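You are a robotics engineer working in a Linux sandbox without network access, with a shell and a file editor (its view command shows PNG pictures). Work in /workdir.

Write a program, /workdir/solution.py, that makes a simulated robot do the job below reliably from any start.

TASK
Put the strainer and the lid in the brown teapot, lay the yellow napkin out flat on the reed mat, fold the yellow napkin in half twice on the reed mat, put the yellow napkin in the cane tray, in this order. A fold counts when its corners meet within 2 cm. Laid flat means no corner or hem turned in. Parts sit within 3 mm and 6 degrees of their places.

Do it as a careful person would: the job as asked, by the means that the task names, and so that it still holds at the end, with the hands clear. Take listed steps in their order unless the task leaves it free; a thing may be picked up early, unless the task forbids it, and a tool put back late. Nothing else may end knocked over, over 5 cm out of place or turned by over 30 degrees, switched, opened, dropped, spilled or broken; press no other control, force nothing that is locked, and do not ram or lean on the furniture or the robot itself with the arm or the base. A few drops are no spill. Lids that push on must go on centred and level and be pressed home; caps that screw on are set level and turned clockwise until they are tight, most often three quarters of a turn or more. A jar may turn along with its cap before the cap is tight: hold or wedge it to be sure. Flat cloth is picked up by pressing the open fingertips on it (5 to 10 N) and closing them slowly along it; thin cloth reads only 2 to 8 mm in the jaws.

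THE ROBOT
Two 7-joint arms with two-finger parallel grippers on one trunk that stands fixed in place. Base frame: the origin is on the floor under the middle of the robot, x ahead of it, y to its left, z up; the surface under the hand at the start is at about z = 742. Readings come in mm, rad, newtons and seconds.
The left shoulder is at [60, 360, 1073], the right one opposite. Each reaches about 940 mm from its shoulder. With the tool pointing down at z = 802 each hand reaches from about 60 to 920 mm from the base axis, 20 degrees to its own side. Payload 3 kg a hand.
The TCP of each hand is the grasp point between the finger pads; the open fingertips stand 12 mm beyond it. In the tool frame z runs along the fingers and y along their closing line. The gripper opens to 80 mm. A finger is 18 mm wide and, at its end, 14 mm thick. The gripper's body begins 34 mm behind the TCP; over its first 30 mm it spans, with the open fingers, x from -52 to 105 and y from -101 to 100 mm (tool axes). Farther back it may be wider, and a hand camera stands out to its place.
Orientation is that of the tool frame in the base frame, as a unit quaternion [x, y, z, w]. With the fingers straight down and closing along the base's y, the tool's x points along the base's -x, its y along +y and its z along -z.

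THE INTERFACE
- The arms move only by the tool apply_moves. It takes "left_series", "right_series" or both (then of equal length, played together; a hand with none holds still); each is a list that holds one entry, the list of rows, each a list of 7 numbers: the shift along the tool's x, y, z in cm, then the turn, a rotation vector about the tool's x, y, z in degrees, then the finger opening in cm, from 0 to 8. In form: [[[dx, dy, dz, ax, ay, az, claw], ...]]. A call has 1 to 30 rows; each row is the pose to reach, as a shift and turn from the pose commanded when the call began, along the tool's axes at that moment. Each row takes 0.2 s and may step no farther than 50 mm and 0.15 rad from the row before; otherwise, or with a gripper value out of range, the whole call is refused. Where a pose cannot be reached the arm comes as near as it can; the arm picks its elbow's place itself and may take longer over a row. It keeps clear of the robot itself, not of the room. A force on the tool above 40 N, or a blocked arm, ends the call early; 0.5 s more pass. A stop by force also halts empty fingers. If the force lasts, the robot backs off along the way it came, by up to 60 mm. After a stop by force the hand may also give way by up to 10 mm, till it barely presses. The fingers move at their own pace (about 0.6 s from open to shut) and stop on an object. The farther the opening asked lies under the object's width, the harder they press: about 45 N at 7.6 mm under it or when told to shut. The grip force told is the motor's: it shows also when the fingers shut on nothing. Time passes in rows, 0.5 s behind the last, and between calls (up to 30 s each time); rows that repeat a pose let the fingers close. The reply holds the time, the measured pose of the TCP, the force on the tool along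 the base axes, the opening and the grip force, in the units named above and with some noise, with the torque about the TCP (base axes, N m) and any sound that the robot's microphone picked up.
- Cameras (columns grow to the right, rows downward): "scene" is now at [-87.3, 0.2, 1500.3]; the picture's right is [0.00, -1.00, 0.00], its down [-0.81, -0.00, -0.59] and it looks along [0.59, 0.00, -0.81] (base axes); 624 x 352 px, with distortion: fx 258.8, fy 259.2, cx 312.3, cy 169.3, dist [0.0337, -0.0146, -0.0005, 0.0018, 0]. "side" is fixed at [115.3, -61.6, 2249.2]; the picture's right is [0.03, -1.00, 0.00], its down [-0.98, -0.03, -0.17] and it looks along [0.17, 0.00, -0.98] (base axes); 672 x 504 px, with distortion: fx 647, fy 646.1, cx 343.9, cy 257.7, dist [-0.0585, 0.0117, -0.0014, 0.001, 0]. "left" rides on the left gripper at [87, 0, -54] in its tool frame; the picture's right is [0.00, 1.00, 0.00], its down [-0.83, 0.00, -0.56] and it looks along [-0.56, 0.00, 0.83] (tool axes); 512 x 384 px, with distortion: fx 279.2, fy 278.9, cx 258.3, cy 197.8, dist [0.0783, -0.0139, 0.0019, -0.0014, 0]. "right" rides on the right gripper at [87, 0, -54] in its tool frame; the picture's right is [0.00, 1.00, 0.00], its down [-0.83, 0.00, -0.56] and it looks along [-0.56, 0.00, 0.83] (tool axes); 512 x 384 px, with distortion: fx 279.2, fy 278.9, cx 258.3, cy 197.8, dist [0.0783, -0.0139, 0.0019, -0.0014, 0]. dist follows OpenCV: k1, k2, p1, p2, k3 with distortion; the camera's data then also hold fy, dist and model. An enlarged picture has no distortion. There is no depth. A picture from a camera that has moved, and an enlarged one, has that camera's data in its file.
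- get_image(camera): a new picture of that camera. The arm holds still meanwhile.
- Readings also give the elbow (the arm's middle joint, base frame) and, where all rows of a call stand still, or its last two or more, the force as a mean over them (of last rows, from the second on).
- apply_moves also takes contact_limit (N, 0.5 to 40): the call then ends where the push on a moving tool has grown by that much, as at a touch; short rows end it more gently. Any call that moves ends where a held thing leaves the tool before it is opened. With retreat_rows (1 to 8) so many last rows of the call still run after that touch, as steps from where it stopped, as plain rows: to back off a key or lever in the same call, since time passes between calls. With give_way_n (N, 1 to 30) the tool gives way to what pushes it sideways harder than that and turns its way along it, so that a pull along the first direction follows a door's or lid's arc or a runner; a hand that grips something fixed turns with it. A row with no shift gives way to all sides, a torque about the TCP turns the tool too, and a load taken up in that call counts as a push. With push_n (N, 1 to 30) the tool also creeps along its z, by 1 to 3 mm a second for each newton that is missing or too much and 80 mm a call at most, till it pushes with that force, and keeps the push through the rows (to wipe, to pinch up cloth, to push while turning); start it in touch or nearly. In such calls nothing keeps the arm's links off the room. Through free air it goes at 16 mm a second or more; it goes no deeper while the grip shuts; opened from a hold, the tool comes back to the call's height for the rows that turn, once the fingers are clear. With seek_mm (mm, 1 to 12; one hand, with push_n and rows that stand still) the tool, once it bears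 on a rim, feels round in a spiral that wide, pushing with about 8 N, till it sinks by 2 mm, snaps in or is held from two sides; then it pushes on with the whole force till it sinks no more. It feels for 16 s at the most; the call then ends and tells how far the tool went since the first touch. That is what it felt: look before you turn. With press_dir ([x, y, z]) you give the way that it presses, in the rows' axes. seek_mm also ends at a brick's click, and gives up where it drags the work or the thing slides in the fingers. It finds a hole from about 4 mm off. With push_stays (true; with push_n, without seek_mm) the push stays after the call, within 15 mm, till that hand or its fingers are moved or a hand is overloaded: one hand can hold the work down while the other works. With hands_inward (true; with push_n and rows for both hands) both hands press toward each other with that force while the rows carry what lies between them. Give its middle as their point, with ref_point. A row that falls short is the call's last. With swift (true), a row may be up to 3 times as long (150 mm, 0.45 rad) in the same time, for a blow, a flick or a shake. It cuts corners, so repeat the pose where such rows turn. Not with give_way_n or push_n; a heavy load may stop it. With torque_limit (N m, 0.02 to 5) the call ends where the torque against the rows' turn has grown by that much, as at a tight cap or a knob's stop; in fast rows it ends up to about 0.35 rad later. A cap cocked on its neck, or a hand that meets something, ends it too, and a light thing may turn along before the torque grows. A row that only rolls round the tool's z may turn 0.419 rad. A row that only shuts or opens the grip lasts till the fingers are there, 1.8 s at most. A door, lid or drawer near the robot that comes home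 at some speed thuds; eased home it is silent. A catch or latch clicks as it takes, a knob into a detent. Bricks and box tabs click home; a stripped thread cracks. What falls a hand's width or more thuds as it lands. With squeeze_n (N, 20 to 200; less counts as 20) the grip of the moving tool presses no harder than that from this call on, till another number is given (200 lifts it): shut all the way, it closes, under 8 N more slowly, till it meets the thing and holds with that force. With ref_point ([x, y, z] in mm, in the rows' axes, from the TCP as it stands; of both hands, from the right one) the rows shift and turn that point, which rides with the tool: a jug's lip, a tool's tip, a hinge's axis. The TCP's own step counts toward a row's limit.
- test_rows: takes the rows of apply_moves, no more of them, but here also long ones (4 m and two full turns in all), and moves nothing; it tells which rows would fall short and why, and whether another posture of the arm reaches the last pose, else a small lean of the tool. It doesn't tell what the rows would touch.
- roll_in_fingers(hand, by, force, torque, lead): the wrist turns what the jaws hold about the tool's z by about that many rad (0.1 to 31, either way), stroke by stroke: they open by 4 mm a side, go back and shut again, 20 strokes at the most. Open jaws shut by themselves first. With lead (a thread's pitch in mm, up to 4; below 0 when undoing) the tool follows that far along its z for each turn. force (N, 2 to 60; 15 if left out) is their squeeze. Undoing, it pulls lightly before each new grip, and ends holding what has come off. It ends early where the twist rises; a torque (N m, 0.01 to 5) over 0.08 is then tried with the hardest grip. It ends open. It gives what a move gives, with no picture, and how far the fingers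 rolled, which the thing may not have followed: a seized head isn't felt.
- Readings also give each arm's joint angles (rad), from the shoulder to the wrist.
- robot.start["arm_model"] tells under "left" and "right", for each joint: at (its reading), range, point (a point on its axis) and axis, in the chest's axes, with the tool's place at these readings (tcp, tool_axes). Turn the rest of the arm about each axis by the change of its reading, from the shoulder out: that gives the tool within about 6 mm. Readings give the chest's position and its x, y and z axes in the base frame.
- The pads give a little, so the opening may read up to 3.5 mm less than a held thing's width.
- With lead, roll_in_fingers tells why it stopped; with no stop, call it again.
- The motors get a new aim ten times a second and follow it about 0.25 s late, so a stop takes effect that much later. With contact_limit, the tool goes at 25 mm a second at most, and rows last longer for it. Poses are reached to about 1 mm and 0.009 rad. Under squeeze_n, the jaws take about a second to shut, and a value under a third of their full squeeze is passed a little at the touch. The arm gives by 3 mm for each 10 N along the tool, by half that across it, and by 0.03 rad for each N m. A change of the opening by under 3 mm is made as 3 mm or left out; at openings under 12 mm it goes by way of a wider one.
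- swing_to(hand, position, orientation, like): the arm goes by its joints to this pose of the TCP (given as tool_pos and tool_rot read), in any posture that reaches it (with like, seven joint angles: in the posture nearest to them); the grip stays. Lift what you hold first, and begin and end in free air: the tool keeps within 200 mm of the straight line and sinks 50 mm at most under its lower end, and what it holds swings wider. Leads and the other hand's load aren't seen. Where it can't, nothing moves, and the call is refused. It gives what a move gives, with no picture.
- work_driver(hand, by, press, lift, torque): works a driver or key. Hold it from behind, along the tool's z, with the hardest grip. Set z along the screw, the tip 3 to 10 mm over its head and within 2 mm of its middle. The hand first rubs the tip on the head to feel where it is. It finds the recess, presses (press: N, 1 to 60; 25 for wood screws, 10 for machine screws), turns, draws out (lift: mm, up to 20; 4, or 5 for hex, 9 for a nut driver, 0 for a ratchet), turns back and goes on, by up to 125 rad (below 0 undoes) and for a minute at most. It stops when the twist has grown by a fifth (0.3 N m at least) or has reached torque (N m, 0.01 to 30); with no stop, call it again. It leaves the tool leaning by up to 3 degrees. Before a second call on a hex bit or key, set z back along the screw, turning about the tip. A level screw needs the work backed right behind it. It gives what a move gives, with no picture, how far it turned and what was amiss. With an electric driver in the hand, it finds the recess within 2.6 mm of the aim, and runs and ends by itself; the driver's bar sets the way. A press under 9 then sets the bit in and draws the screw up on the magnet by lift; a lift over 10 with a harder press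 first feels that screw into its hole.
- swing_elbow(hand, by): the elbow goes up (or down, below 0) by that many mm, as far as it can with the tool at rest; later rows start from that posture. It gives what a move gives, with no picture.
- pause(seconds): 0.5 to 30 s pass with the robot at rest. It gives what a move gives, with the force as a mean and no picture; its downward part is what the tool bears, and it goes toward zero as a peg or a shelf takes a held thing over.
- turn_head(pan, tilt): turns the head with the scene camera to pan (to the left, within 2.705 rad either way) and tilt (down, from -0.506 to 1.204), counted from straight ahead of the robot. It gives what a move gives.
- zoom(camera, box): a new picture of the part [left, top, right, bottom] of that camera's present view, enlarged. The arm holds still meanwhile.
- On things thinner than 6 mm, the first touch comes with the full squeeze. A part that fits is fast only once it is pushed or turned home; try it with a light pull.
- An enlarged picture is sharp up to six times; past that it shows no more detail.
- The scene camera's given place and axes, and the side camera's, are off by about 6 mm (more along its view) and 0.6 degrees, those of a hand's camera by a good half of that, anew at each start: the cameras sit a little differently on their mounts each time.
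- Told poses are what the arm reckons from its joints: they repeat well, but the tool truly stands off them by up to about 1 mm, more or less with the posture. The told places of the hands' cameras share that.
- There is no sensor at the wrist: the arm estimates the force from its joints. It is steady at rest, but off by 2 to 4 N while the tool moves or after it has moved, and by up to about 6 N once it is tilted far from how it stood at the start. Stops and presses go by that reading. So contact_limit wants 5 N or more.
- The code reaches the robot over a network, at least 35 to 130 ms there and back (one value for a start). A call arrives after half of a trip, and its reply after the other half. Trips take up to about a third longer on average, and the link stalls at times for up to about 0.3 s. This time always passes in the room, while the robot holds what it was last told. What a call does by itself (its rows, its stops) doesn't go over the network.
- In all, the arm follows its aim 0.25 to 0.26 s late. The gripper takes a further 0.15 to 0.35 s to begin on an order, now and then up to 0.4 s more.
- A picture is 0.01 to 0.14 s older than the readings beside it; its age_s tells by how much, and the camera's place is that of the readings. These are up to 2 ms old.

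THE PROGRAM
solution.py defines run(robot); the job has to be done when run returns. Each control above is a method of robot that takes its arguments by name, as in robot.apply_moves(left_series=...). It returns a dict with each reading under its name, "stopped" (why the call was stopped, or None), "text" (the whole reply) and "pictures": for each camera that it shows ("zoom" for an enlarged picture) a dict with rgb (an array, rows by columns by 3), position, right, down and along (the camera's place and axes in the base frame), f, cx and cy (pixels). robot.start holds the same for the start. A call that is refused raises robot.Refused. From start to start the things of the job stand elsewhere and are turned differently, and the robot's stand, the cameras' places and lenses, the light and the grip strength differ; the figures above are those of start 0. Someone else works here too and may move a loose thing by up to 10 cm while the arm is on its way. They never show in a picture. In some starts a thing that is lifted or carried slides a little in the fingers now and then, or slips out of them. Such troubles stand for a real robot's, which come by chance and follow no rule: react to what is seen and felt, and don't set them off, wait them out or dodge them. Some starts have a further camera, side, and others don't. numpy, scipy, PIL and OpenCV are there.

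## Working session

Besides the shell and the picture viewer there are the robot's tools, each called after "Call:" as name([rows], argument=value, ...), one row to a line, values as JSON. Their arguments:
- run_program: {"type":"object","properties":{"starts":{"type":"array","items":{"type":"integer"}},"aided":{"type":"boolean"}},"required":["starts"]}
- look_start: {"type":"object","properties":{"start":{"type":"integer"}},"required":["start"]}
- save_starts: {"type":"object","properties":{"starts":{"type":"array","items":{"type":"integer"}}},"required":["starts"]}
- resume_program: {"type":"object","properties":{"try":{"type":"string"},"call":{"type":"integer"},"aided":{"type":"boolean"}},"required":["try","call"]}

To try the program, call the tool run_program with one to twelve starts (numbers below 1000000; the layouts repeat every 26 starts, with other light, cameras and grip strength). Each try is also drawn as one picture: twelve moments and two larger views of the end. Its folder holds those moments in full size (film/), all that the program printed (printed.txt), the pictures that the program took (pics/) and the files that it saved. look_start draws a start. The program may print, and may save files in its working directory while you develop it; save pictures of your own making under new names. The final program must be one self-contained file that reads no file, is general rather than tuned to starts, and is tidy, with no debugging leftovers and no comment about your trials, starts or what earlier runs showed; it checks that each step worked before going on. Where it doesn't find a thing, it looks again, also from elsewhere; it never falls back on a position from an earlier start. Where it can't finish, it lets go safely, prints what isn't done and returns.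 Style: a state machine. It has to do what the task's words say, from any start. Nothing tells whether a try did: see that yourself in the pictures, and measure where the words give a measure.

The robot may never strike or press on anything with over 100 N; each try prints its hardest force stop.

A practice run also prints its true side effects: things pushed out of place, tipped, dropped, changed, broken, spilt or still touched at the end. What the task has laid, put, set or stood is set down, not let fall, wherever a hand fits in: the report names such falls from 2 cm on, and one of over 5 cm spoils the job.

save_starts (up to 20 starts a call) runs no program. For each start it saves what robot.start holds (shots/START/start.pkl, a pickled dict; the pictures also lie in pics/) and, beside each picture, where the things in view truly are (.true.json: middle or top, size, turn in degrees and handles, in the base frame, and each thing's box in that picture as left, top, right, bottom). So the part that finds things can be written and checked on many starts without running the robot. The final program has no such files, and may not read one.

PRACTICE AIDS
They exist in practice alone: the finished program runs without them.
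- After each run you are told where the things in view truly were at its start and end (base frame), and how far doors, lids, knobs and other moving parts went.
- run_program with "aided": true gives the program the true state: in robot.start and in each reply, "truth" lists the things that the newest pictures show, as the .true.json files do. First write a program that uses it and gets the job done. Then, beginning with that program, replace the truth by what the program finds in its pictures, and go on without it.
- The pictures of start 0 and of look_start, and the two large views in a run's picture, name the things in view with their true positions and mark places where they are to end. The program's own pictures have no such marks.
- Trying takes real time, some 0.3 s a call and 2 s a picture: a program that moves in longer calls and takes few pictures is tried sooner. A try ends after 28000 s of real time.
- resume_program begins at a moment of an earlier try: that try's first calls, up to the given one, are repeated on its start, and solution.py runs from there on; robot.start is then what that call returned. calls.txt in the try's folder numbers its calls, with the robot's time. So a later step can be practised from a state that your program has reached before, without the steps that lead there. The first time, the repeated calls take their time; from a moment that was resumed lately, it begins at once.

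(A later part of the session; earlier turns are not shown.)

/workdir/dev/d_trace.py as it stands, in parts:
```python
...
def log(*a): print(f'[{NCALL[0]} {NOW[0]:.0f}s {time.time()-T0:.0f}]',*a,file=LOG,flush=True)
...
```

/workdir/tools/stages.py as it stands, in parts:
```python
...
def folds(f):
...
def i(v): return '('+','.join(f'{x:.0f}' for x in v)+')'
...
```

View /tmp/m.png

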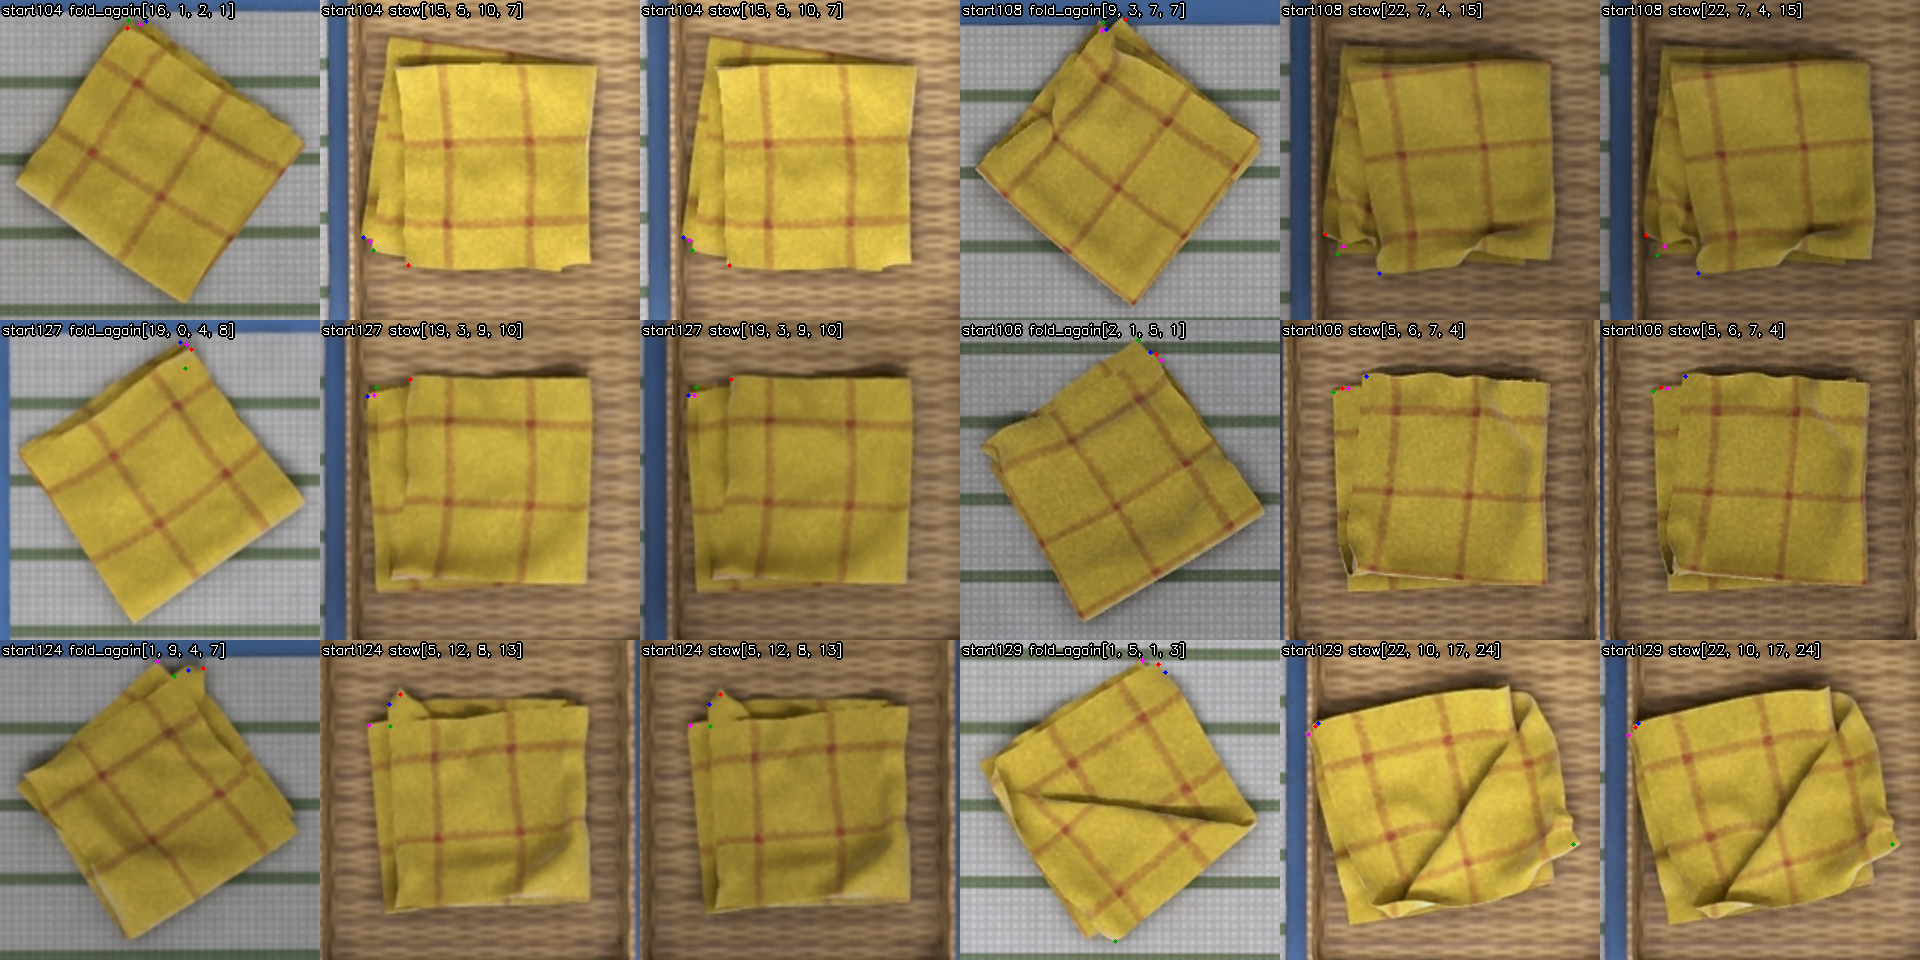

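```bash
cd /workdir; python3 - <<'EOF'
import sys; sys.path.insert(0,'/workdir/tools')
from stages import *
for st in (129,108):
  for c in folds(f'/workdir/runs/053_start{st}/log.txt'):
    if c['kind']!='fold_again': continue
    Q=c['Q']; d=(Q[1:3].mean(0)-Q[[0,3]].mean(0)); d/=np.linalg.norm(d); s=np.array([-d[1],d[0]]); M=np.array([[*d,0],[*s,0],[0,0,1]]); S=c['st']; C0=S['start']['C']; o=np.argsort(C0[:,:2]@d); h='R' if st==129 else 'L'
    for k in ('grip','arc0','arc1','arc2','arc3','arc4','arc5','arc7','open'): print(st,k,S[k]['o'],*[i(M@(S[k]['C'][a]-S[k][h])) for a in o[:2]],'far',*[i(M@(S[k]['C'][a]-C0[a])) for a in o[2:]])
EOF
grep -h "STOP" runs/053*/log.txt | cut -c1-130; grep -B8 -A3 "STOP" runs/053_start124/log.txt | grep -v STAGE | cut -c1-170 | head -12
```

```text
129 grip [2. 8.] (-2,-13,-13) (2,-10,10) far (-4,4,1) (-4,4,0)
129 arc0 [2. 8.] (-1,-11,-17) (2,-10,7) far (-4,4,1) (-4,4,0)
129 arc1 [2. 8.] (-14,-11,-27) (2,-12,6) far (-4,4,1) (-4,4,0)
129 arc2 [2. 8.] (-57,43,-112) (2,-11,6) far (-4,4,1) (-4,4,0)
129 arc3 [2. 8.] (-100,111,-106) (0,-12,6) far (-4,4,1) (-4,4,0)
129 arc4 [2. 8.] (-124,115,-71) (0,-11,6) far (-4,4,1) (-4,4,0)
129 arc5 [2. 8.] (-135,115,-33) (0,-12,5) far (-4,4,1) (-3,3,0)
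129 arc7 [2. 8.] (-137,115,-14) (-0,-11,5) far (-7,1,-8) (3,4,-7)
129 open [24. 24.] (-151,114,-55) (3,-15,-55) far (-10,-1,-8) (1,2,-7)
108 grip [2. 8.] (-0,7,-13) (1,2,-2) far (1,-1,0) (-0,-1,0)
108 arc0 [2. 8.] (-0,6,-13) (0,2,-2) far (1,-1,0) (-0,-1,0)
108 arc1 [2. 8.] (0,6,-13) (1,2,-3) far (1,-1,-1) (-0,-1,0)
108 arc2 [2. 8.] (0,7,-13) (1,2,-2) far (1,-1,0) (1,-2,0)
108 arc3 [2. 8.] (-0,7,-13) (1,2,-3) far (1,-1,0) (1,-2,0)
108 arc4 [2. 8.] (-0,7,-13) (0,2,-3) far (1,-1,0) (1,-2,0)
108 arc5 [2. 8.] (0,7,-13) (-0,2,-2) far (4,-1,-1) (6,-1,0)
108 arc7 [2. 8.] (-0,6,-13) (0,2,-3) far (19,-3,-1) (21,-2,-3)
108 open [24. 24.] (1,9,-44) (16,-2,-41) far (19,-4,-1) (21,-3,-2)
[23 34s 74]    STOP stopped in row 5 (left hand): the force on the tool changed by as much as was asked; the c [57.8, 80.2]
[38 56s 117]    STOP stopped in row 14 (right hand): the force on the tool changed by as much as was asked; the [79.8, 58.1]
[53 78s 159]    STOP stopped in row 5 (left hand): the force on the tool changed by as much as was asked; the c [16.7, 80.2]
[63 91s 186]    STOP stopped in row 1 (right hand): the held thing left the tool; the commanded pose is now the [79.8, 0.0]
[80 116s 243]    STOP stopped in row 7 (right hand): the force on the tool changed by as much as was asked; the  [79.8, 16.7]
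[23 40s 67]    STOP stopped in row 5 (left hand): the force on the tool changed by as much as was asked; the c [58.2, 80.0]
[38 65s 116]    STOP stopped in row 14 (right hand): the force on the tool changed by as much as was asked; the [80.0, 58.6]
[53 92s 171]    STOP stopped in row 5 (left hand): the force on the tool changed by as much as was asked; the c [17.0, 80.0]
[68 119s 229]    STOP stopped in row 7 (right hand): the force on the tool changed by as much as was asked; the  [80.0, 17.0]
[135 255s 788]    STOP stopped in row 23 (left hand): the arm was blocked (arm near the other arm); the commanded [13.8, 14.1]
[29 49s 93]    STOP stopped in row 5 (left hand): the force on the tool changed by as much as was asked; the c [58.3, 80.0]
[44 73s 138]    STOP stopped in row 13 (right hand): the force on the tool changed by as much as was asked; the [80.0, 57.7]
[59 96s 189]    STOP stopped in row 5 (left hand): the force on the tool changed by as much as was asked; the c [17.1, 79.7]
[74 118s 239]    STOP stopped in row 7 (right hand): the force on the tool changed by as much as was asked; the  [80.0, 17.1]
[23 38s 64]    STOP stopped in row 5 (left hand): the force on the tool changed by as much as was asked; the c [58.1, 80.2]
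[38 60s 109]    STOP stopped in row 14 (right hand): the force on the tool changed by as much as was asked; the [80.2, 58.1]
[53 83s 160]    STOP stopped in row 5 (left hand): the force on the tool changed by as much as was asked; the c [16.7, 80.2]
[69 106s 209]    STOP stopped in row 7 (right hand): the force on the tool changed by as much as was asked; the  [79.8, 16.7]
[128 211s 712]    STOP stopped in row 14 (left hand): the arm was blocked (arm near the other arm); the commanded [43.7, 44.1]
[263 526s 1656]    STOP stopped in row 3 (right hand): the force on the tool passed its limit at 40 N (the reading [6.1, 2.7]
[26 40s 77]    STOP stopped in row 5 (left hand): the force on the tool changed by as much as was asked; the c [58.1, 80.2]
[41 64s 126]    STOP stopped in row 14 (right hand): the force on the tool changed by as much as was asked; the [80.2, 58.1]
[56 87s 168]    STOP stopped in row 5 (left hand): the force on the tool changed by as much as was asked; the c [16.7, 80.2]
[71 111s 223]    STOP stopped in row 7 (right hand): the force on the tool changed by as much as was asked; the  [79.8, 16.7]
[26 38s 75]    STOP stopped in row 5 (left hand): the force on the tool changed by as much as was asked; the c [58.2, 80.0]
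[41 61s 120]    STOP stopped in row 14 (right hand): the force on the tool changed by as much as was asked; the [80.0, 58.2]
[56 84s 160]    STOP stopped in row 5 (left hand): the force on the tool changed by as much as was asked; the c [16.8, 80.0]
[71 104s 208]    STOP stopped in row 7 (right hand): the force on the tool changed by as much as was asked; the  [79.8, 16.8]
[23 41s 69]    STOP stopped in row 5 (left hand): the force on the tool changed by as much as was asked; the c [57.7, 79.9]
[33 57s 96]    STOP stopped in row 9 (right hand): the held thing left the tool; the commanded pose is now the [79.5, 0.0]
[60 92s 172]    STOP stopped in row 14 (right hand): the force on the tool changed by as much as was asked; the [79.5, 58.1]
[75 118s 226]    STOP stopped in row 5 (left hand): the force on the tool changed by as much as was asked; the c [16.6, 79.9]
[84 133s 252]    STOP stopped in row 2 (right hand): the held thing left the tool; the commanded pose is now the [79.9, 0.0]
[101 158s 310]    STOP stopped in row 7 (right hand): the force on the tool changed by as much as was asked; the  [79.9, 17.0]
[23 39s 81]    STOP stopped in row 5 (left hand): the force on the tool changed by as much as was asked; the c [58.0, 80.0]
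[38 63s 131]    STOP stopped in row 14 (right hand): the force on the tool changed by as much as was asked; the [80.0, 58.0]
[53 86s 174]    STOP stopped in row 5 (left hand): the force on the tool changed by as much as was asked; the c [16.8, 80.0]
[68 107s 225]    STOP stopped in row 7 (right hand): the force on the tool changed by as much as was asked; the  [80.0, 17.0]
[23 34s 62]    STOP stopped in row 2 (left hand): the force on the tool changed by as much as was asked; the c [57.2, 80.0]
[38 57s 102]    STOP stopped in row 14 (right hand): the force on the tool changed by as much as was asked; the [80.0, 58.0]
[53 80s 153]    STOP stopped in row 5 (left hand): the force on the tool changed by as much as was asked; the c [16.8, 80.0]
[78 112s 226]    STOP stopped in row 7 (right hand): the force on the tool changed by as much as was asked; the  [80.0, 17.0]
[29 44s 77]    STOP stopped in row 5 (left hand): the force on the tool changed by as much as was asked; the c [58.1, 80.0]
[44 68s 129]    STOP stopped in row 14 (right hand): the force on the tool changed by as much as was asked; the [80.0, 57.7]
[59 88s 174]    STOP stopped in row 5 (left hand): the force on the tool changed by as much as was asked; the c [17.2, 79.6]
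[74 110s 224]    STOP stopped in row 7 (right hand): the force on the tool changed by as much as was asked; the  [80.0, 16.8]
[129 237s 624]    STOP stopped in row 8 (right hand): the force on the tool passed its limit at 40 N (the reading [18.3, 18.3]
[293 596s 1671]    STOP stopped in row 1 (right hand): the force on the tool passed its limit at 40 N (the reading [14.0, 14.4]
[26 39s 81]    STOP stopped in row 5 (left hand): the force on the tool changed by as much as was asked; the c [57.6, 80.0]
[41 62s 127]    STOP stopped in row 14 (right hand): the force on the tool changed by as much as was asked; the [79.7, 58.2]
[56 88s 173]    STOP stopped in row 5 (left hand): the force on the tool changed by as much as was asked; the c [16.6, 80.0]
[71 113s 231]    STOP stopped in row 7 (right hand): the force on the tool changed by as much as was asked; the  [79.7, 16.6]
[98 170s 542]    STOP stopped in row 2 (right hand): the force on the tool passed its limit at 40 N (the reading [42.6, 2.9]
[239 463s 1560]    STOP stopped in row 3 (left hand): the held thing left the tool; the commanded pose is now the  [0.0, 2.2]
[23 43s 71]    STOP stopped in row 5 (left hand): the force on the tool changed by as much as was asked; the c [57.6, 80.1]
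[38 69s 132]    STOP stopped in row 14 (right hand): the force on the tool changed by as much as was asked; the [79.8, 57.6]
[56 98s 227]    STOP stopped in row 5 (left hand): the force on the tool changed by as much as was asked; the c [16.8, 79.5]
[75 128s 294]    STOP stopped in row 7 (right hand): the force on the tool changed by as much as was asked; the  [79.8, 16.8]
[16 27s 44]    see [665.3 111.8 740. ] [('rainer', [665.0, 111.0, 768.0], 0)]
[16 27s 44] STATE pick_part
[19 30s 50]    see [691.3 124.4 740. ] [('rainer', [691.0, 124.0, 768.0], 0)]
[19 30s 50] STATE pick_part
[22 35s 57]    see [691.6 124.2 740. ] [('rainer', [691.0, 124.0, 768.0], 0)]
[24 38s 61]    moved {'contact_limit': 7} L[691.9 124.5 793.3] F[-0.2 -0.1  0.6] o80.0
[25 38s 62]    see [692.2 124.  740.5] [('rainer', [691.0, 124.0, 768.0], 0)]
[26 39s 66] STATE set_part_on_mat
[29 44s 77]    STOP stopped in row 5 (left hand): the force on the tool changed by as much as was asked; the c [58.1, 80.0]
[29 44s 77]    moved {'contact_limit': 5} L[585.7 -19.8 795.2] F[ 0.3 -0.8  0.9] o58.1
[29 44s 77]    move False {'left': (0.0, 0.0)}
[30 46s 79] STATE pick_part
```

```bash
cd /workdir/dev; wc -l p_*.py; cat p_fold.py
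```

```text
  377 p_cloth.py
  298 p_core.py
  169 p_eyes.py
  204 p_fold.py
    4 p_head.py
   61 p_job.py
  184 p_outline.py
  115 p_shapes.py
  175 p_teapot.py
 1587 total


# ---------------------------------------------------------------- folding and stowing the napkin

PIN = 28.0                # mm of an edge that are scooped up between the fingers
FIRM = 3.0                # mm that the fingertips are aimed under the mat's top, so that both bear
# The way of the held edge over the crease: how far along and how high, in lengths of the flap.
ARC = ((0.3, 0.45), (0.65, 0.8), (1.0, 1.0), (1.35, 0.78), (1.65, 0.5), (1.88, 0.2))
# Of two layers folded together the inner one comes out longer, so the first fold sets it back by this much.
SETBACK = 6.0
TOW = 105.0               # the fingers tow the packet this high: its end still trails
SCOOP = 22.0              # mm of the packet's edge that are taken between the fingers
# A fold is made with the hands (the one farther from the robot first) this far in from the sides and tilted
# and dipped by this much; they go this far past the far end and let go at this height.
# Only upright fingers get under two loose layers, so the hand at the first crease makes room.
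Style = namedtuple("Style", "insets tilts dip past height")
STYLES = (Style((14.0, 14.0), (0.0, 0.0), 0.5, 4.0, 4.0), Style((14.0, 10.0), (0.0, MOST_TILT), 0.7, 3.0, 6.0))
# The stops of a fold: down to the edge, closing on it, over to the far end, letting go and stroking it flat.
Fold = namedtuple("Fold", "down closing over opening stroke")


def corners_of(middle, angle, length, width):
    """A rectangle whose long side has this heading: near right, far right, far left and near left."""
    forward = along((angle + 90) % 180 - 90)
    return middle + np.array([[-1, -1], [1, -1], [1, 1], [-1, 1]]) @ np.array([length * forward, width * across(forward)]) / 2


class FoldStates(ClothWork):
    """Each fold takes the near end by its two corners and lays it on the far end."""

    def plan_fold(self, quad, style, aside=0.0, tilt=0.0):
        """The fold of this quad, whose corners are near right, far right, far left and near left."""
        insets, tilts = np.array([style.insets, np.maximum(style.tilts, tilt)])[:, ::1 if quad[3, 0] > quad[0, 0] else -1]
        near, far = (Pair((left + right + unit(left - right) * np.diff(insets)) / 2, heading(left - right),
                          dist(left, right) - insets.sum(), tilts, style.dip) for left, right in (quad[[3, 0]], quad[[2, 1]]))
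        forward, wide = unit(far.middle - near.middle), PIN + 8
        edge = Pair(far.middle + style.past * forward + aside * across(forward), far.angle + 0.2 * aside, near.span, tilts, 2.0)
        near, far = moved(near, PIN * forward), moved(edge, -PIN * forward)
        flap = dist(near.middle, far.middle) / 2
        closing = [self.pair_stop(moved(near, -claw / 2 * forward), -FIRM, claw, 3) for claw in (wide, *np.linspace(wide, 0, 12), 0)]
        over = [self.pair_stop(near, 5, step=3), self.pair_stop(moved(near, 8 * forward), 22, step=8)]
        over += [self.pair_stop(blend(near, far, way / 2), rise * flap, step=22) for way, rise in ARC]
        over += [self.pair_stop(far, style.height + 6, step=10), self.pair_stop(far, style.height, step=4)]
        opening, stroke = ([self.pair_stop(moved(edge, (claw / 2 - back) * forward), above, claw, step) for back, claw, above, step in stops]
                           for stops in ([(PIN, claw, style.height, 5) for claw in (0, 8, 16, 24, 24)]
                                         + [(PIN, 24, 45, 14), (62, 4, 45, 35), (62, 4, 12, 14), (62, 4, style.height - 7, 3)],
                                         [(62, claw, style.height - 7, 9) for claw in np.linspace(4, 72, 14)] + [(62, 72, 45, 12)]))
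        return Fold(self.pair_approach(moved(near, -wide / 2 * forward), wide), closing, over, opening, stroke)

    def awkwardness(self, stops):
        """How near the stops come to the limits of the arms or to the teapot."""
        cost = 0.0
        for stop in stops:
            for hand, (position, rotation, *_) in stop.items():
                spare = self.arms.spare(hand, position, rotation)
                cost += max(40 - spare, 0) + 0.4 * max(spare - 290, 0) + 500 * abs(rotation[2, 1])
                cost += 5 * max(165 - dist(position[:2], self.table.pot), 0)
        return cost / len(stops)

    def places_on_mat(self, half):
        """Middles at which a thing that reaches this far along x and y lies well within the mat."""
        room = np.minimum(MAT_HALF - 10 - np.asarray(half), 70)
        return [self.table.mat + room * (x, y) for x in (-1, 0, 1) for y in (-0.3, 0.4, 1)]

    def can_fold(self, plan):
        return self.possible(self.joined(plan.down + plan.over + plan.stroke[-2:]))

    def fold(self, quad, aside=0.0):
        """One finger of each hand pins the edge while the other scoops it up; at the far end the edge is stroked flat."""
        self.count("folding the napkin", 12)
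        arms, style = self.arms, STYLES[self.folds]
        plans = (self.plan_fold(quad, style, aside, tilt) for tilt in (0, 3, 6))
        plan = next(filter(self.can_fold, plans), None)
        if plan is None:
            return self.turn_strip if self.folds else self.draw_near
        if arms.move(self.joined(plan.down)) and arms.move(self.joined(plan.closing), lead=True):
            self.lift(self.joined(plan.over[:2]), rest=1)
            if all(arms.opening(hand) > 0.8 for hand in HANDS) and self.carry_over(plan.over[2:]):
                self.let_go(plan)
                self.napkin_at = (quad.sum(0) + 2 * quad[1:3].sum(0)) / 8
                self.crease_side = unit(quad[[0, 3]].sum(0) - quad[1:3].sum(0))
                self.folds += 1
                return self.check_fold
        self.put_down(HANDS)
        return self.check_fold if self.folds else self.spread

    def carry_over(self, stops):
        return self.arms.move(self.joined(stops), rest=1)

    def let_go(self, plan):
        self.arms.move(self.joined(plan.opening), lead=True)
        self.arms.move(self.joined(plan.stroke), lead=True)

    def fold_once(self):
        self.folds = 0
        self.strip_heading = self.strip_places(self.quad.mean(0), (33, 147))[0][0]
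        return self.fold(self.quad, SETBACK * np.sign(90 - self.strip_heading))

    def draw_near(self):
        middle, angle = self.quad.mean(0), self.crosswise()
        if not self.slide(middle - 60 * along(angle - 90), angle, self.work_place(58) - middle, 90 - angle):
            return self.lay_again
        return self.spread

    def strip_places(self, middle, headings):
        """How the strip may lie for the second fold, as (heading, middle, fold), the handiest first."""
        options = []
        for goal in headings:
            corners = corners_of(np.zeros(2), goal, NAPKIN, NAPKIN / 2)
            options += [(goal, place, self.plan_fold(place + corners, STYLES[1])) for place in self.places_on_mat(corners.max(0))]
        return sorted(options, key=lambda o: self.awkwardness(o[2].down[-1:] + o[2].stroke[-2:]) + 0.05 * dist(o[1], middle))

    def turn_strip(self):
        """Slides the strip round until it points away, as far as the arms need to work side by side at its ends."""
        self.count("turning the napkin", 10)
        middle, _, long = self.napkin.box()
        angle = heading(long) % 180
        for headings in ([self.strip_heading], [180 - self.strip_heading]):
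            for goal, place, plan in self.strip_places(middle, headings):
                if self.can_fold(plan) and self.slide(middle, angle, place - middle, goal - angle):
                    self.crease_side = turn(UP, goal - angle)[:2, :2] @ self.crease_side
                    return self.check_fold
        raise Stuck("the arms cannot reach to turn the napkin")

    def fold_again(self):
        return self.fold(self.napkin.lengthwise())

    def lies_folded(self, napkin):
        """True if the outline is the rectangle that the folds so far should leave."""
        _, short, long = napkin.box()
        size = np.linalg.norm([short, long], axis=1)
        return bool((np.abs(size - (NAPKIN / 2, NAPKIN / self.folds)) < 19).all()) and napkin.area > 0.85 * size.prod()

    def check_fold(self):
        self.napkin = self.see_napkin()
        if not self.lies_folded(self.napkin):
            return self.start_over
        if self.folds == 1:
            return self.fold_again if abs(self.crease_side[1]) > 0.7 else self.turn_strip
        self.done("fold the napkin in half twice")
        self.table.find_tray()
        return self.stow

    def start_over(self):
        self.count("folding the napkin afresh", 3)
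        self.held, self.stalls, self.widest = [], 0, 0.0
        for what in ("spreading the napkin", "smoothing the napkin", "drawing the napkin taut"):
            del self.tries[what]
        return self.spread

    def stow(self):
        """Takes the packet by its last crease and tows it, its open end trailing, over the rim into the tray."""
        self.count("stowing the napkin", 6)
        arms, table, hand = self.arms, self.table, "right"
        middle, *sides = self.napkin.box()
        side = max(sides, key=lambda s: abs(unit(s) @ self.crease_side))
        outward, direction = unit(side) * np.sign(side @ self.crease_side), along(table.tray_yaw - 90)
        edge = self.napkin.nearest(middle + outward * np.linalg.norm(side) / 2)
        end = table.tray - 50 * along(table.tray_yaw) + (NAPKIN / 4 - SCOOP) * direction
        swing = wrap(heading(direction) - heading(outward))
        yaw = min((heading(outward) + 90, heading(outward) - 90),
                  key=lambda y: max(abs(arms.roll(hand, edge, y)), abs(arms.roll(hand, end, y + swing))))
        if not self.scoop(hand, edge, outward, yaw):
            return self.check_fold
        knots = np.array([arms.aim[hand][0][:2], edge + 10 * outward + 30 * direction, end - 280 * direction, end - 220 * direction])
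        way = []
        for share in np.linspace(0, 1, 9)[1:]:
            spot = np.array([1, 3, 3, 1]) * share ** np.arange(4) * (1 - share) ** np.arange(3, -1, -1) @ knots
            point = at(spot, MAT_Z + FINGERTIP + 40 + (TOW - 60) * share)
            way.append(To(point, arms.leaned(hand, point, tool(yaw + swing * min(1.4 * share, 1))), step=20))
        way += [To(at(end - back * direction, TRAY_Z + FINGERTIP + above), step=step) for back, above, step in (
            (165, TOW - 3, 20), (85, TOW - 3, 18), (45, 60, 15), (15, 28, 15), (0, 9, 8))]
        if not arms.move({hand: way}):
            self.put_down([hand])
            return self.check_fold
        end = end + 12 * direction
        arms.move({hand: [To(), To(at(end, arms.aim[hand][0][2]), claw=24.0, step=4), To(), To(at(end, TRAY_Z + 50), step=10),
                          To(at(end, SAFE_HEIGHT), step=25)]})
        self.napkin_at = end - 55 * direction
        return self.check_stowed

    def scoop(self, hand, edge, outward, yaw):
        """One finger pins the packet down while the other sweeps its folded edge up against it.

        The pinning finger creeps inward, since the least move outward would draw the top layer along.
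        """
        arms, rotation, wide = self.arms, turn(at(across(outward), 0), 4) @ tool(yaw), SCOOP + 9
        way = [self.stop(hand, edge - (SCOOP - claw / 2 + 0.2 * (wide - claw)) * outward, rotation, above, claw, step)
               for claw, above, step in ((wide, 135, 45), (wide, 28, 45), (wide, 8, 12),
                                         *((claw, -2, 3) for claw in (wide, *np.linspace(wide, 0, 11), 0)), (0, 28, 10))]
        arms.travel({hand: way[0], other(hand): self.eyes.parked(other(hand), edge)})
        if arms.move({hand: way[1:4]}) and arms.move({hand: way[4:-1]}, lead=True):
            self.lift({hand: way[-1:]}, rest=1)
            if arms.opening(hand) > 1:
                return True
        self.put_down([hand])
        return False

    def check_stowed(self):
        napkin = self.see_napkin()
        if not (self.lies_folded(napkin) and self.table.in_tray(napkin.edge, 3).all()):
            return self.start_over
        self.done("put the napkin in the tray")
        return None
```

```bash
cd /workdir/dev; cat p_job.py; cat d_trace.py; cat tools/mk.sh 2>/dev/null || cat ../tools/mk.sh
```

```text
# ---------------------------------------------------------------- the job

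class Job(TeapotStates, SpreadStates, FoldStates):
    """Each state is a method that does one step and returns the next state, or None at the end."""

    STEPS = ("put the strainer in the teapot", "put the lid on the teapot", "lay the napkin out flat",
             "fold the napkin in half twice", "put the napkin in the tray")

    def __init__(self, robot):
        self.arms = Arms(robot)
        self.eyes = Eyes(self.arms)
        self.table = Table(self.arms, self.eyes)
        self.chance = np.random.default_rng(0)
        self.tries, self.steps_done = Counter(), 0
        self.part, self.spot, self.foot, self.hand, self.clutter = STRAINER, None, None, None, {}
        self.napkin, self.napkin_at, self.plan = None, None, None
        self.held, self.stalls, self.widest, self.misses = [], 0, 0.0, 0
        self.quad, self.flaw, self.worst, self.cures = None, None, 0, np.zeros(8, int)
        self.folds, self.crease_side, self.strip_heading = 0, None, None

    def count(self, what, limit):
        self.tries[what] += 1
        if self.tries[what] > limit:
            raise Stuck(f"{what} did not work")

    def done(self, step):
        self.steps_done = self.STEPS.index(step) + 1

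    def undo(self, step):
        self.steps_done = self.STEPS.index(step)

    def survey(self):
        self.table.find_mat()
        self.table.find_tray()
        return self.find_part

    def withdraw(self):
        """Sets down what a hand may still have and takes both hands away."""
        for hand in HANDS:
            if self.arms.claw[hand] == 0:
                if self.arms.opening(hand) > 0.8:
                    self.arms.move({hand: [To(at(self.arms.aim[hand][0], MAT_Z + 20), step=5)]}, contact_limit=5)
                self.arms.move({hand: [To(claw=80.0), To()]})
        self.arms.travel({hand: self.eyes.parked(hand, (0, 0)) for hand in HANDS})

    def work(self):
        state = self.survey
        try:
            while state:
                state = state()
        except (Stuck, self.arms.robot.Refused) as trouble:
            print(f"Stopped: {trouble}.")
        self.withdraw()
        left = self.STEPS[self.steps_done:]
        print("Not done: " + "; ".join(left) + "." if left else "All steps are done.")


def run(robot):
    Job(robot).work()


# ======== development only
import os, time, pickle, re, json, traceback
np.set_printoptions(precision=1, suppress=True, linewidth=200)
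T0=time.time(); LOG=open('log.txt','a'); START=int((re.findall(r'start(\d+)',os.getcwd()) or [0])[-1])
TRUTH={}; NCALL=[0]; NOW=[0.]; STATE=['']; JOB=[None]; HOOK={}
def log(*a): print(f'[{NCALL[0]} {NOW[0]:.0f}s {time.time()-T0:.0f}]',*a,file=LOG,flush=True)
def note_truth(r):
    for t in r.get('truth',[]): TRUTH[t['name']]=t
def cloth():
    n=TRUTH.get('yellow napkin')
    if not n: return ''
    C=np.array(n['own_corners']); D=np.linalg.norm(C[:,None]-C,axis=-1)
    return f"open {n['lies_open']} near {np.sort(D,1)[:,1].max():.0f} all {D.max():.0f} {C.astype(int).tolist()}"
def parts(): return [(k[-6:],TRUTH[k]['centre'],TRUTH[k]['tilt']) for k in ('teapot strainer','brown teapot lid','brown teapot') if k in TRUTH]
def hands(): 
    a=JOB[0].arms; return ' '.join(f"{h[0].upper()}{a.pose(h)[0]} F{a.force(h)} o{a.opening(h)} g{a.grip(h)}" for h in HANDS)
class Spy:
    def __init__(s,robot): s.r=robot; s.start=robot.start; s.Refused=robot.Refused; note_truth(robot.start)
    def __getattr__(s,name):
        def f(**a):
            NCALL[0]+=1
            try: r=getattr(s.r,name)(**a)
            except s.Refused as e: log('   REFUSED',name,str(e)[:200]); raise
            note_truth(r); NOW[0]=r.get('t',NOW[0])
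            if name=='apply_moves' and HOOK.get('text'): log(r['text'][:1500])
            if name=='swing_to': log('   SWING',a['hand'],'like' in a)
            if r.get('stopped'): log('   STOP',r['stopped'][:90],[r.get(h+'_opening') for h in HANDS])
            if name in('apply_moves','test_rows') and ('short' in r['text'] or 'sound' in r['text']): log('   TEXT' if name!='test_rows' else '   TEST',[l[:170] for l in r['text'].split('\n') if 'short' in l or 'sound' in l])
            if name=='apply_moves' and ('push_n' in a or 'contact_limit' in a): log('   moved',{k:v for k,v in a.items() if k in('push_n','contact_limit')},*[f"{h[0].upper()}{np.array(r[h+'_tool_pos'])} F{np.array(r[h+'_ft_force'])} o{r[h+'_opening']}" for h in HANDS if h+'_series' in a])
            return r
        return f
def wrap_method(cls,name,after):
    old=getattr(cls,name)
    def new(self,*a,**k):
        r=old(self,*a,**k); after(self,r,*a,**k); return r
    new.__name__=name; setattr(cls,name,new)
def _moved(s,r,ways,*a,**k):
    off={h:(round(dist(s.pose(h)[0],s.aim[h][0]),1),round(float(Rotation.from_matrix(s.aim[h][1].T@s.pose(h)[1]).magnitude()),3)) for h in ways}
    if not r or any(a>3.5 and s.pose(h)[0][2]>775 or b>.03 for h,(a,b) in off.items()): log('   move',r,off)
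wrap_method(Arms,'move',_moved)
def keep(tag,view,**more):
    t=JOB[0].table
    pickle.dump(dict(view={**view.__dict__,'rgb':view.rgb.astype(np.float16)},truth=dict(TRUTH),state=STATE[0],mat=t.mat,tray=t.tray,tray_yaw=t.tray_yaw,pot=t.pot,**more),open(f'v{NCALL[0]:04d}_{STATE[0]}_{tag}.pkl','wb'))
LAST=[None]
def _seen(s,r,cam,*a): LAST[0]=(r,cam); (STATE[0] in('survey','find_part','pick_part','seat_part','check_seat','fold_once','fold_again','stow') and keep(cam,r))
wrap_method(Eyes,'view',_seen); wrap_method(Eyes,'close_up',_seen)
def quadlog(o):
    if o.area<7e4: return ''
    q=np.array([f.point for f in o.flaws()[::2]]); return 'L'+str(np.r_[np.linalg.norm(np.roll(q,-1,0)-q,axis=1),dist(q[0],q[2]),dist(q[1],q[3])].round().astype(int))
def _napkin(s,o):
    keep('napkin',LAST[0][0],hand=LAST[0][1],c=o.middle,did=HOOK.get('did',''),held=s.held); b=o.box()
    log('NAPKIN after',HOOK.get('did',''),'area',round(o.area/841),'box',np.linalg.norm(b[1:],axis=1),'flaws',np.array([f.size for f in o.flaws()]) if o.area>7e4 else '',cloth(),quadlog(o))
wrap_method(ClothWork,'see_napkin',_napkin)
wrap_method(ClothWork,'pinch',lambda s,r,g: log('   pinch',r,[(x.spot,round(x.yaw),x.tilt,int(x.out.any())) for x in g.values()],[s.arms.opening(h) for h in g]))
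wrap_method(ClothWork,'press',lambda s,r,g: log('   press',[(round(float(r[h]-s.touch(g[h])[2]),1),float(s.arms.force(h)[2])) for h in g]))
wrap_method(ClothWork,'slide',lambda s,r,*a,**k: log('   slide',r,*a))
wrap_method(ClothWork,'lift',lambda s,r,w,**k: log('   lift',r,[(s.arms.opening(h),s.arms.grip(h)) for h in w],cloth() if STATE[0][:4] in('fold','stow') else ''))
def C4(): return np.array(TRUTH['yellow napkin']['own_corners'],float)
def stage(tag): log('   STAGE',tag,json.dumps(dict(C=C4().tolist(),L=JOB[0].arms.pose('left')[0].tolist(),R=JOB[0].arms.pose('right')[0].tolist(),o=[JOB[0].arms.opening(h) for h in HANDS])))
def zkeep(j,tag,w=120):
    for h in HANDS:
        r=j.arms.call('zoom',camera=h,box=[256-w,max(384-int(w*1.5),0),256+w,384]); keep(tag+'_'+h,View(r['pictures']['zoom'],j.eyes.gains[h]).remounted(j.eyes.errors[h]),pose=j.arms.pose(h))
def _over(s,stops):
    stage('grip')
    for k in range(len(stops)):
        if not s.arms.move(s.joined(stops[k:k+1])): return False
        stage(f'arc{k}')
        if k==1 and s.folds: zkeep(s,'mid',255)
    return True
if HOOK.get('split',True): FoldStates.carry_over=_over
def _letgo(s,plan):
    s.arms.move(s.joined(plan.opening[:6]),lead=True); stage('open'); s.arms.move(s.joined(plan.opening[6:])); s.arms.move(s.joined(plan.stroke),lead=True)
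FoldStates.let_go=_letgo
_fold=FoldStates.fold
def _fold2(s,quad,aside=0.): log('   QUAD',json.dumps(np.round(quad,1).tolist())); log('   ASIDE',aside); stage('start'); return _fold(s,quad,aside)
FoldStates.fold=_fold2
wrap_method(FoldStates,'stow',lambda s,r: stage('stowed'))
wrap_method(FoldStates,'scoop',lambda s,r,*a: stage('scooped'))
wrap_method(FoldStates,'fold',lambda s,r,*a: (stage('done'),log('   fold',r.__name__,s.napkin_at,s.crease_side)))
wrap_method(TeapotStates,'see_part',lambda s,r,*a,**k: log('   see',r,parts()[int(s.part is LID):][:1]))
wrap_method(Table,'pot_in',lambda s,r,*a: log('   pot',r,parts()))
wrap_method(Table,'find_mat',lambda s,r: log('   mat',s.mat,TRUTH.get('reed mat',{}).get('top'),s.eyes.errors['left'],s.eyes.errors['right']))
wrap_method(Table,'find_tray',lambda s,r: log('   tray',s.tray,s.tray_yaw,TRUTH.get('cane tray',{}).get('centre')))
MEMO=('chance','tries','steps_done','spot','foot','hand','clutter','napkin_at','held','stalls','widest','misses','quad','cures','folds','crease_side','strip_heading')
def memo(j): return dict(job={k:getattr(j,k) for k in MEMO},lid=j.part is LID,table={k:getattr(j.table,k) for k in('mat','tray','pot','tray_yaw')},eyes=dict(errors=j.eyes.errors,gains=j.eyes.gains,mount=j.eyes.mount,lens={h:v.__dict__ for h,v in j.eyes.lens.items()}),start={k:j.arms.robot.start[k] for k in('arm_model','chest position','pictures')},claw=j.arms.claw,aim=j.arms.aim,truth=dict(TRUTH))
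def drive(j,state,limit):
    JOB[0]=j; prev=''
    try:
        while state and NOW[0]<limit and state.__name__!=HOOK.get('until'):
            STATE[0]=n=state.__name__
            if n in('spread','check_fold','find_part','check_stowed'): pickle.dump(memo(j),open(f'memo{NCALL[0]:04d}_{n}.pkl','wb'))
            if n in('drag','lay','comb','iron','tauten','turn_round','fold_once','fold_again','turn_strip','draw_near','stow','knead') or n=='centre' and prev!='comb': HOOK['did']=n+(str(j.worst) if n in('comb','iron') else '')
            log('STATE',n,*(parts() if n in('check_seat','part_slipped') or n=='spread' and 'did' not in HOOK else []))
            state=state(); prev=n
            if state is None and HOOK.get('again'): log('DONE',cloth()); j.tries.clear(); state=j.start_over
    except Stuck as e: log('STUCK',e); print('Stuck',e)
    except Exception: log('CRASH',traceback.format_exc()); print(traceback.format_exc())
    j.withdraw(); log('END',j.steps_done,cloth()); print('steps',j.steps_done,'t',NOW[0])
def revive(robot,path):
    m=pickle.load(open(path,'rb')); r=robot.pause(seconds=0.5); robot.start={**r,**m['start']}; TRUTH.update(m['truth']); j=Job(robot)
    for k,v in m['job'].items(): setattr(j,k,v)
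    for k,v in m['table'].items(): setattr(j.table,k,v)
    j.part=LID if m['lid'] else STRAINER; j.eyes.errors=m['eyes']['errors']; j.eyes.gains=m['eyes']['gains']; j.eyes.mount=m['eyes']['mount'];  JOB[0]=j; return j
def run(robot):
    j=Job(Spy(robot)); drive(j,j.survey,LIMIT)
#!/bin/bash
# mk.sh            clean build;   mk.sh LIMIT [extra.py]   development build
cd /workdir/dev; cat p_head.py p_core.py p_shapes.py p_outline.py p_eyes.py p_teapot.py p_cloth.py p_fold.py p_job.py > ../solution.py
if [ -n "$1" ]; then cat d_trace.py >> ../solution.py; echo "LIMIT=$1" >> ../solution.py; fi
if [ -n "$2" ]; then cat $2 >> ../solution.py; fi
python3 -m py_compile ../solution.py && wc -l ../solution.py
```

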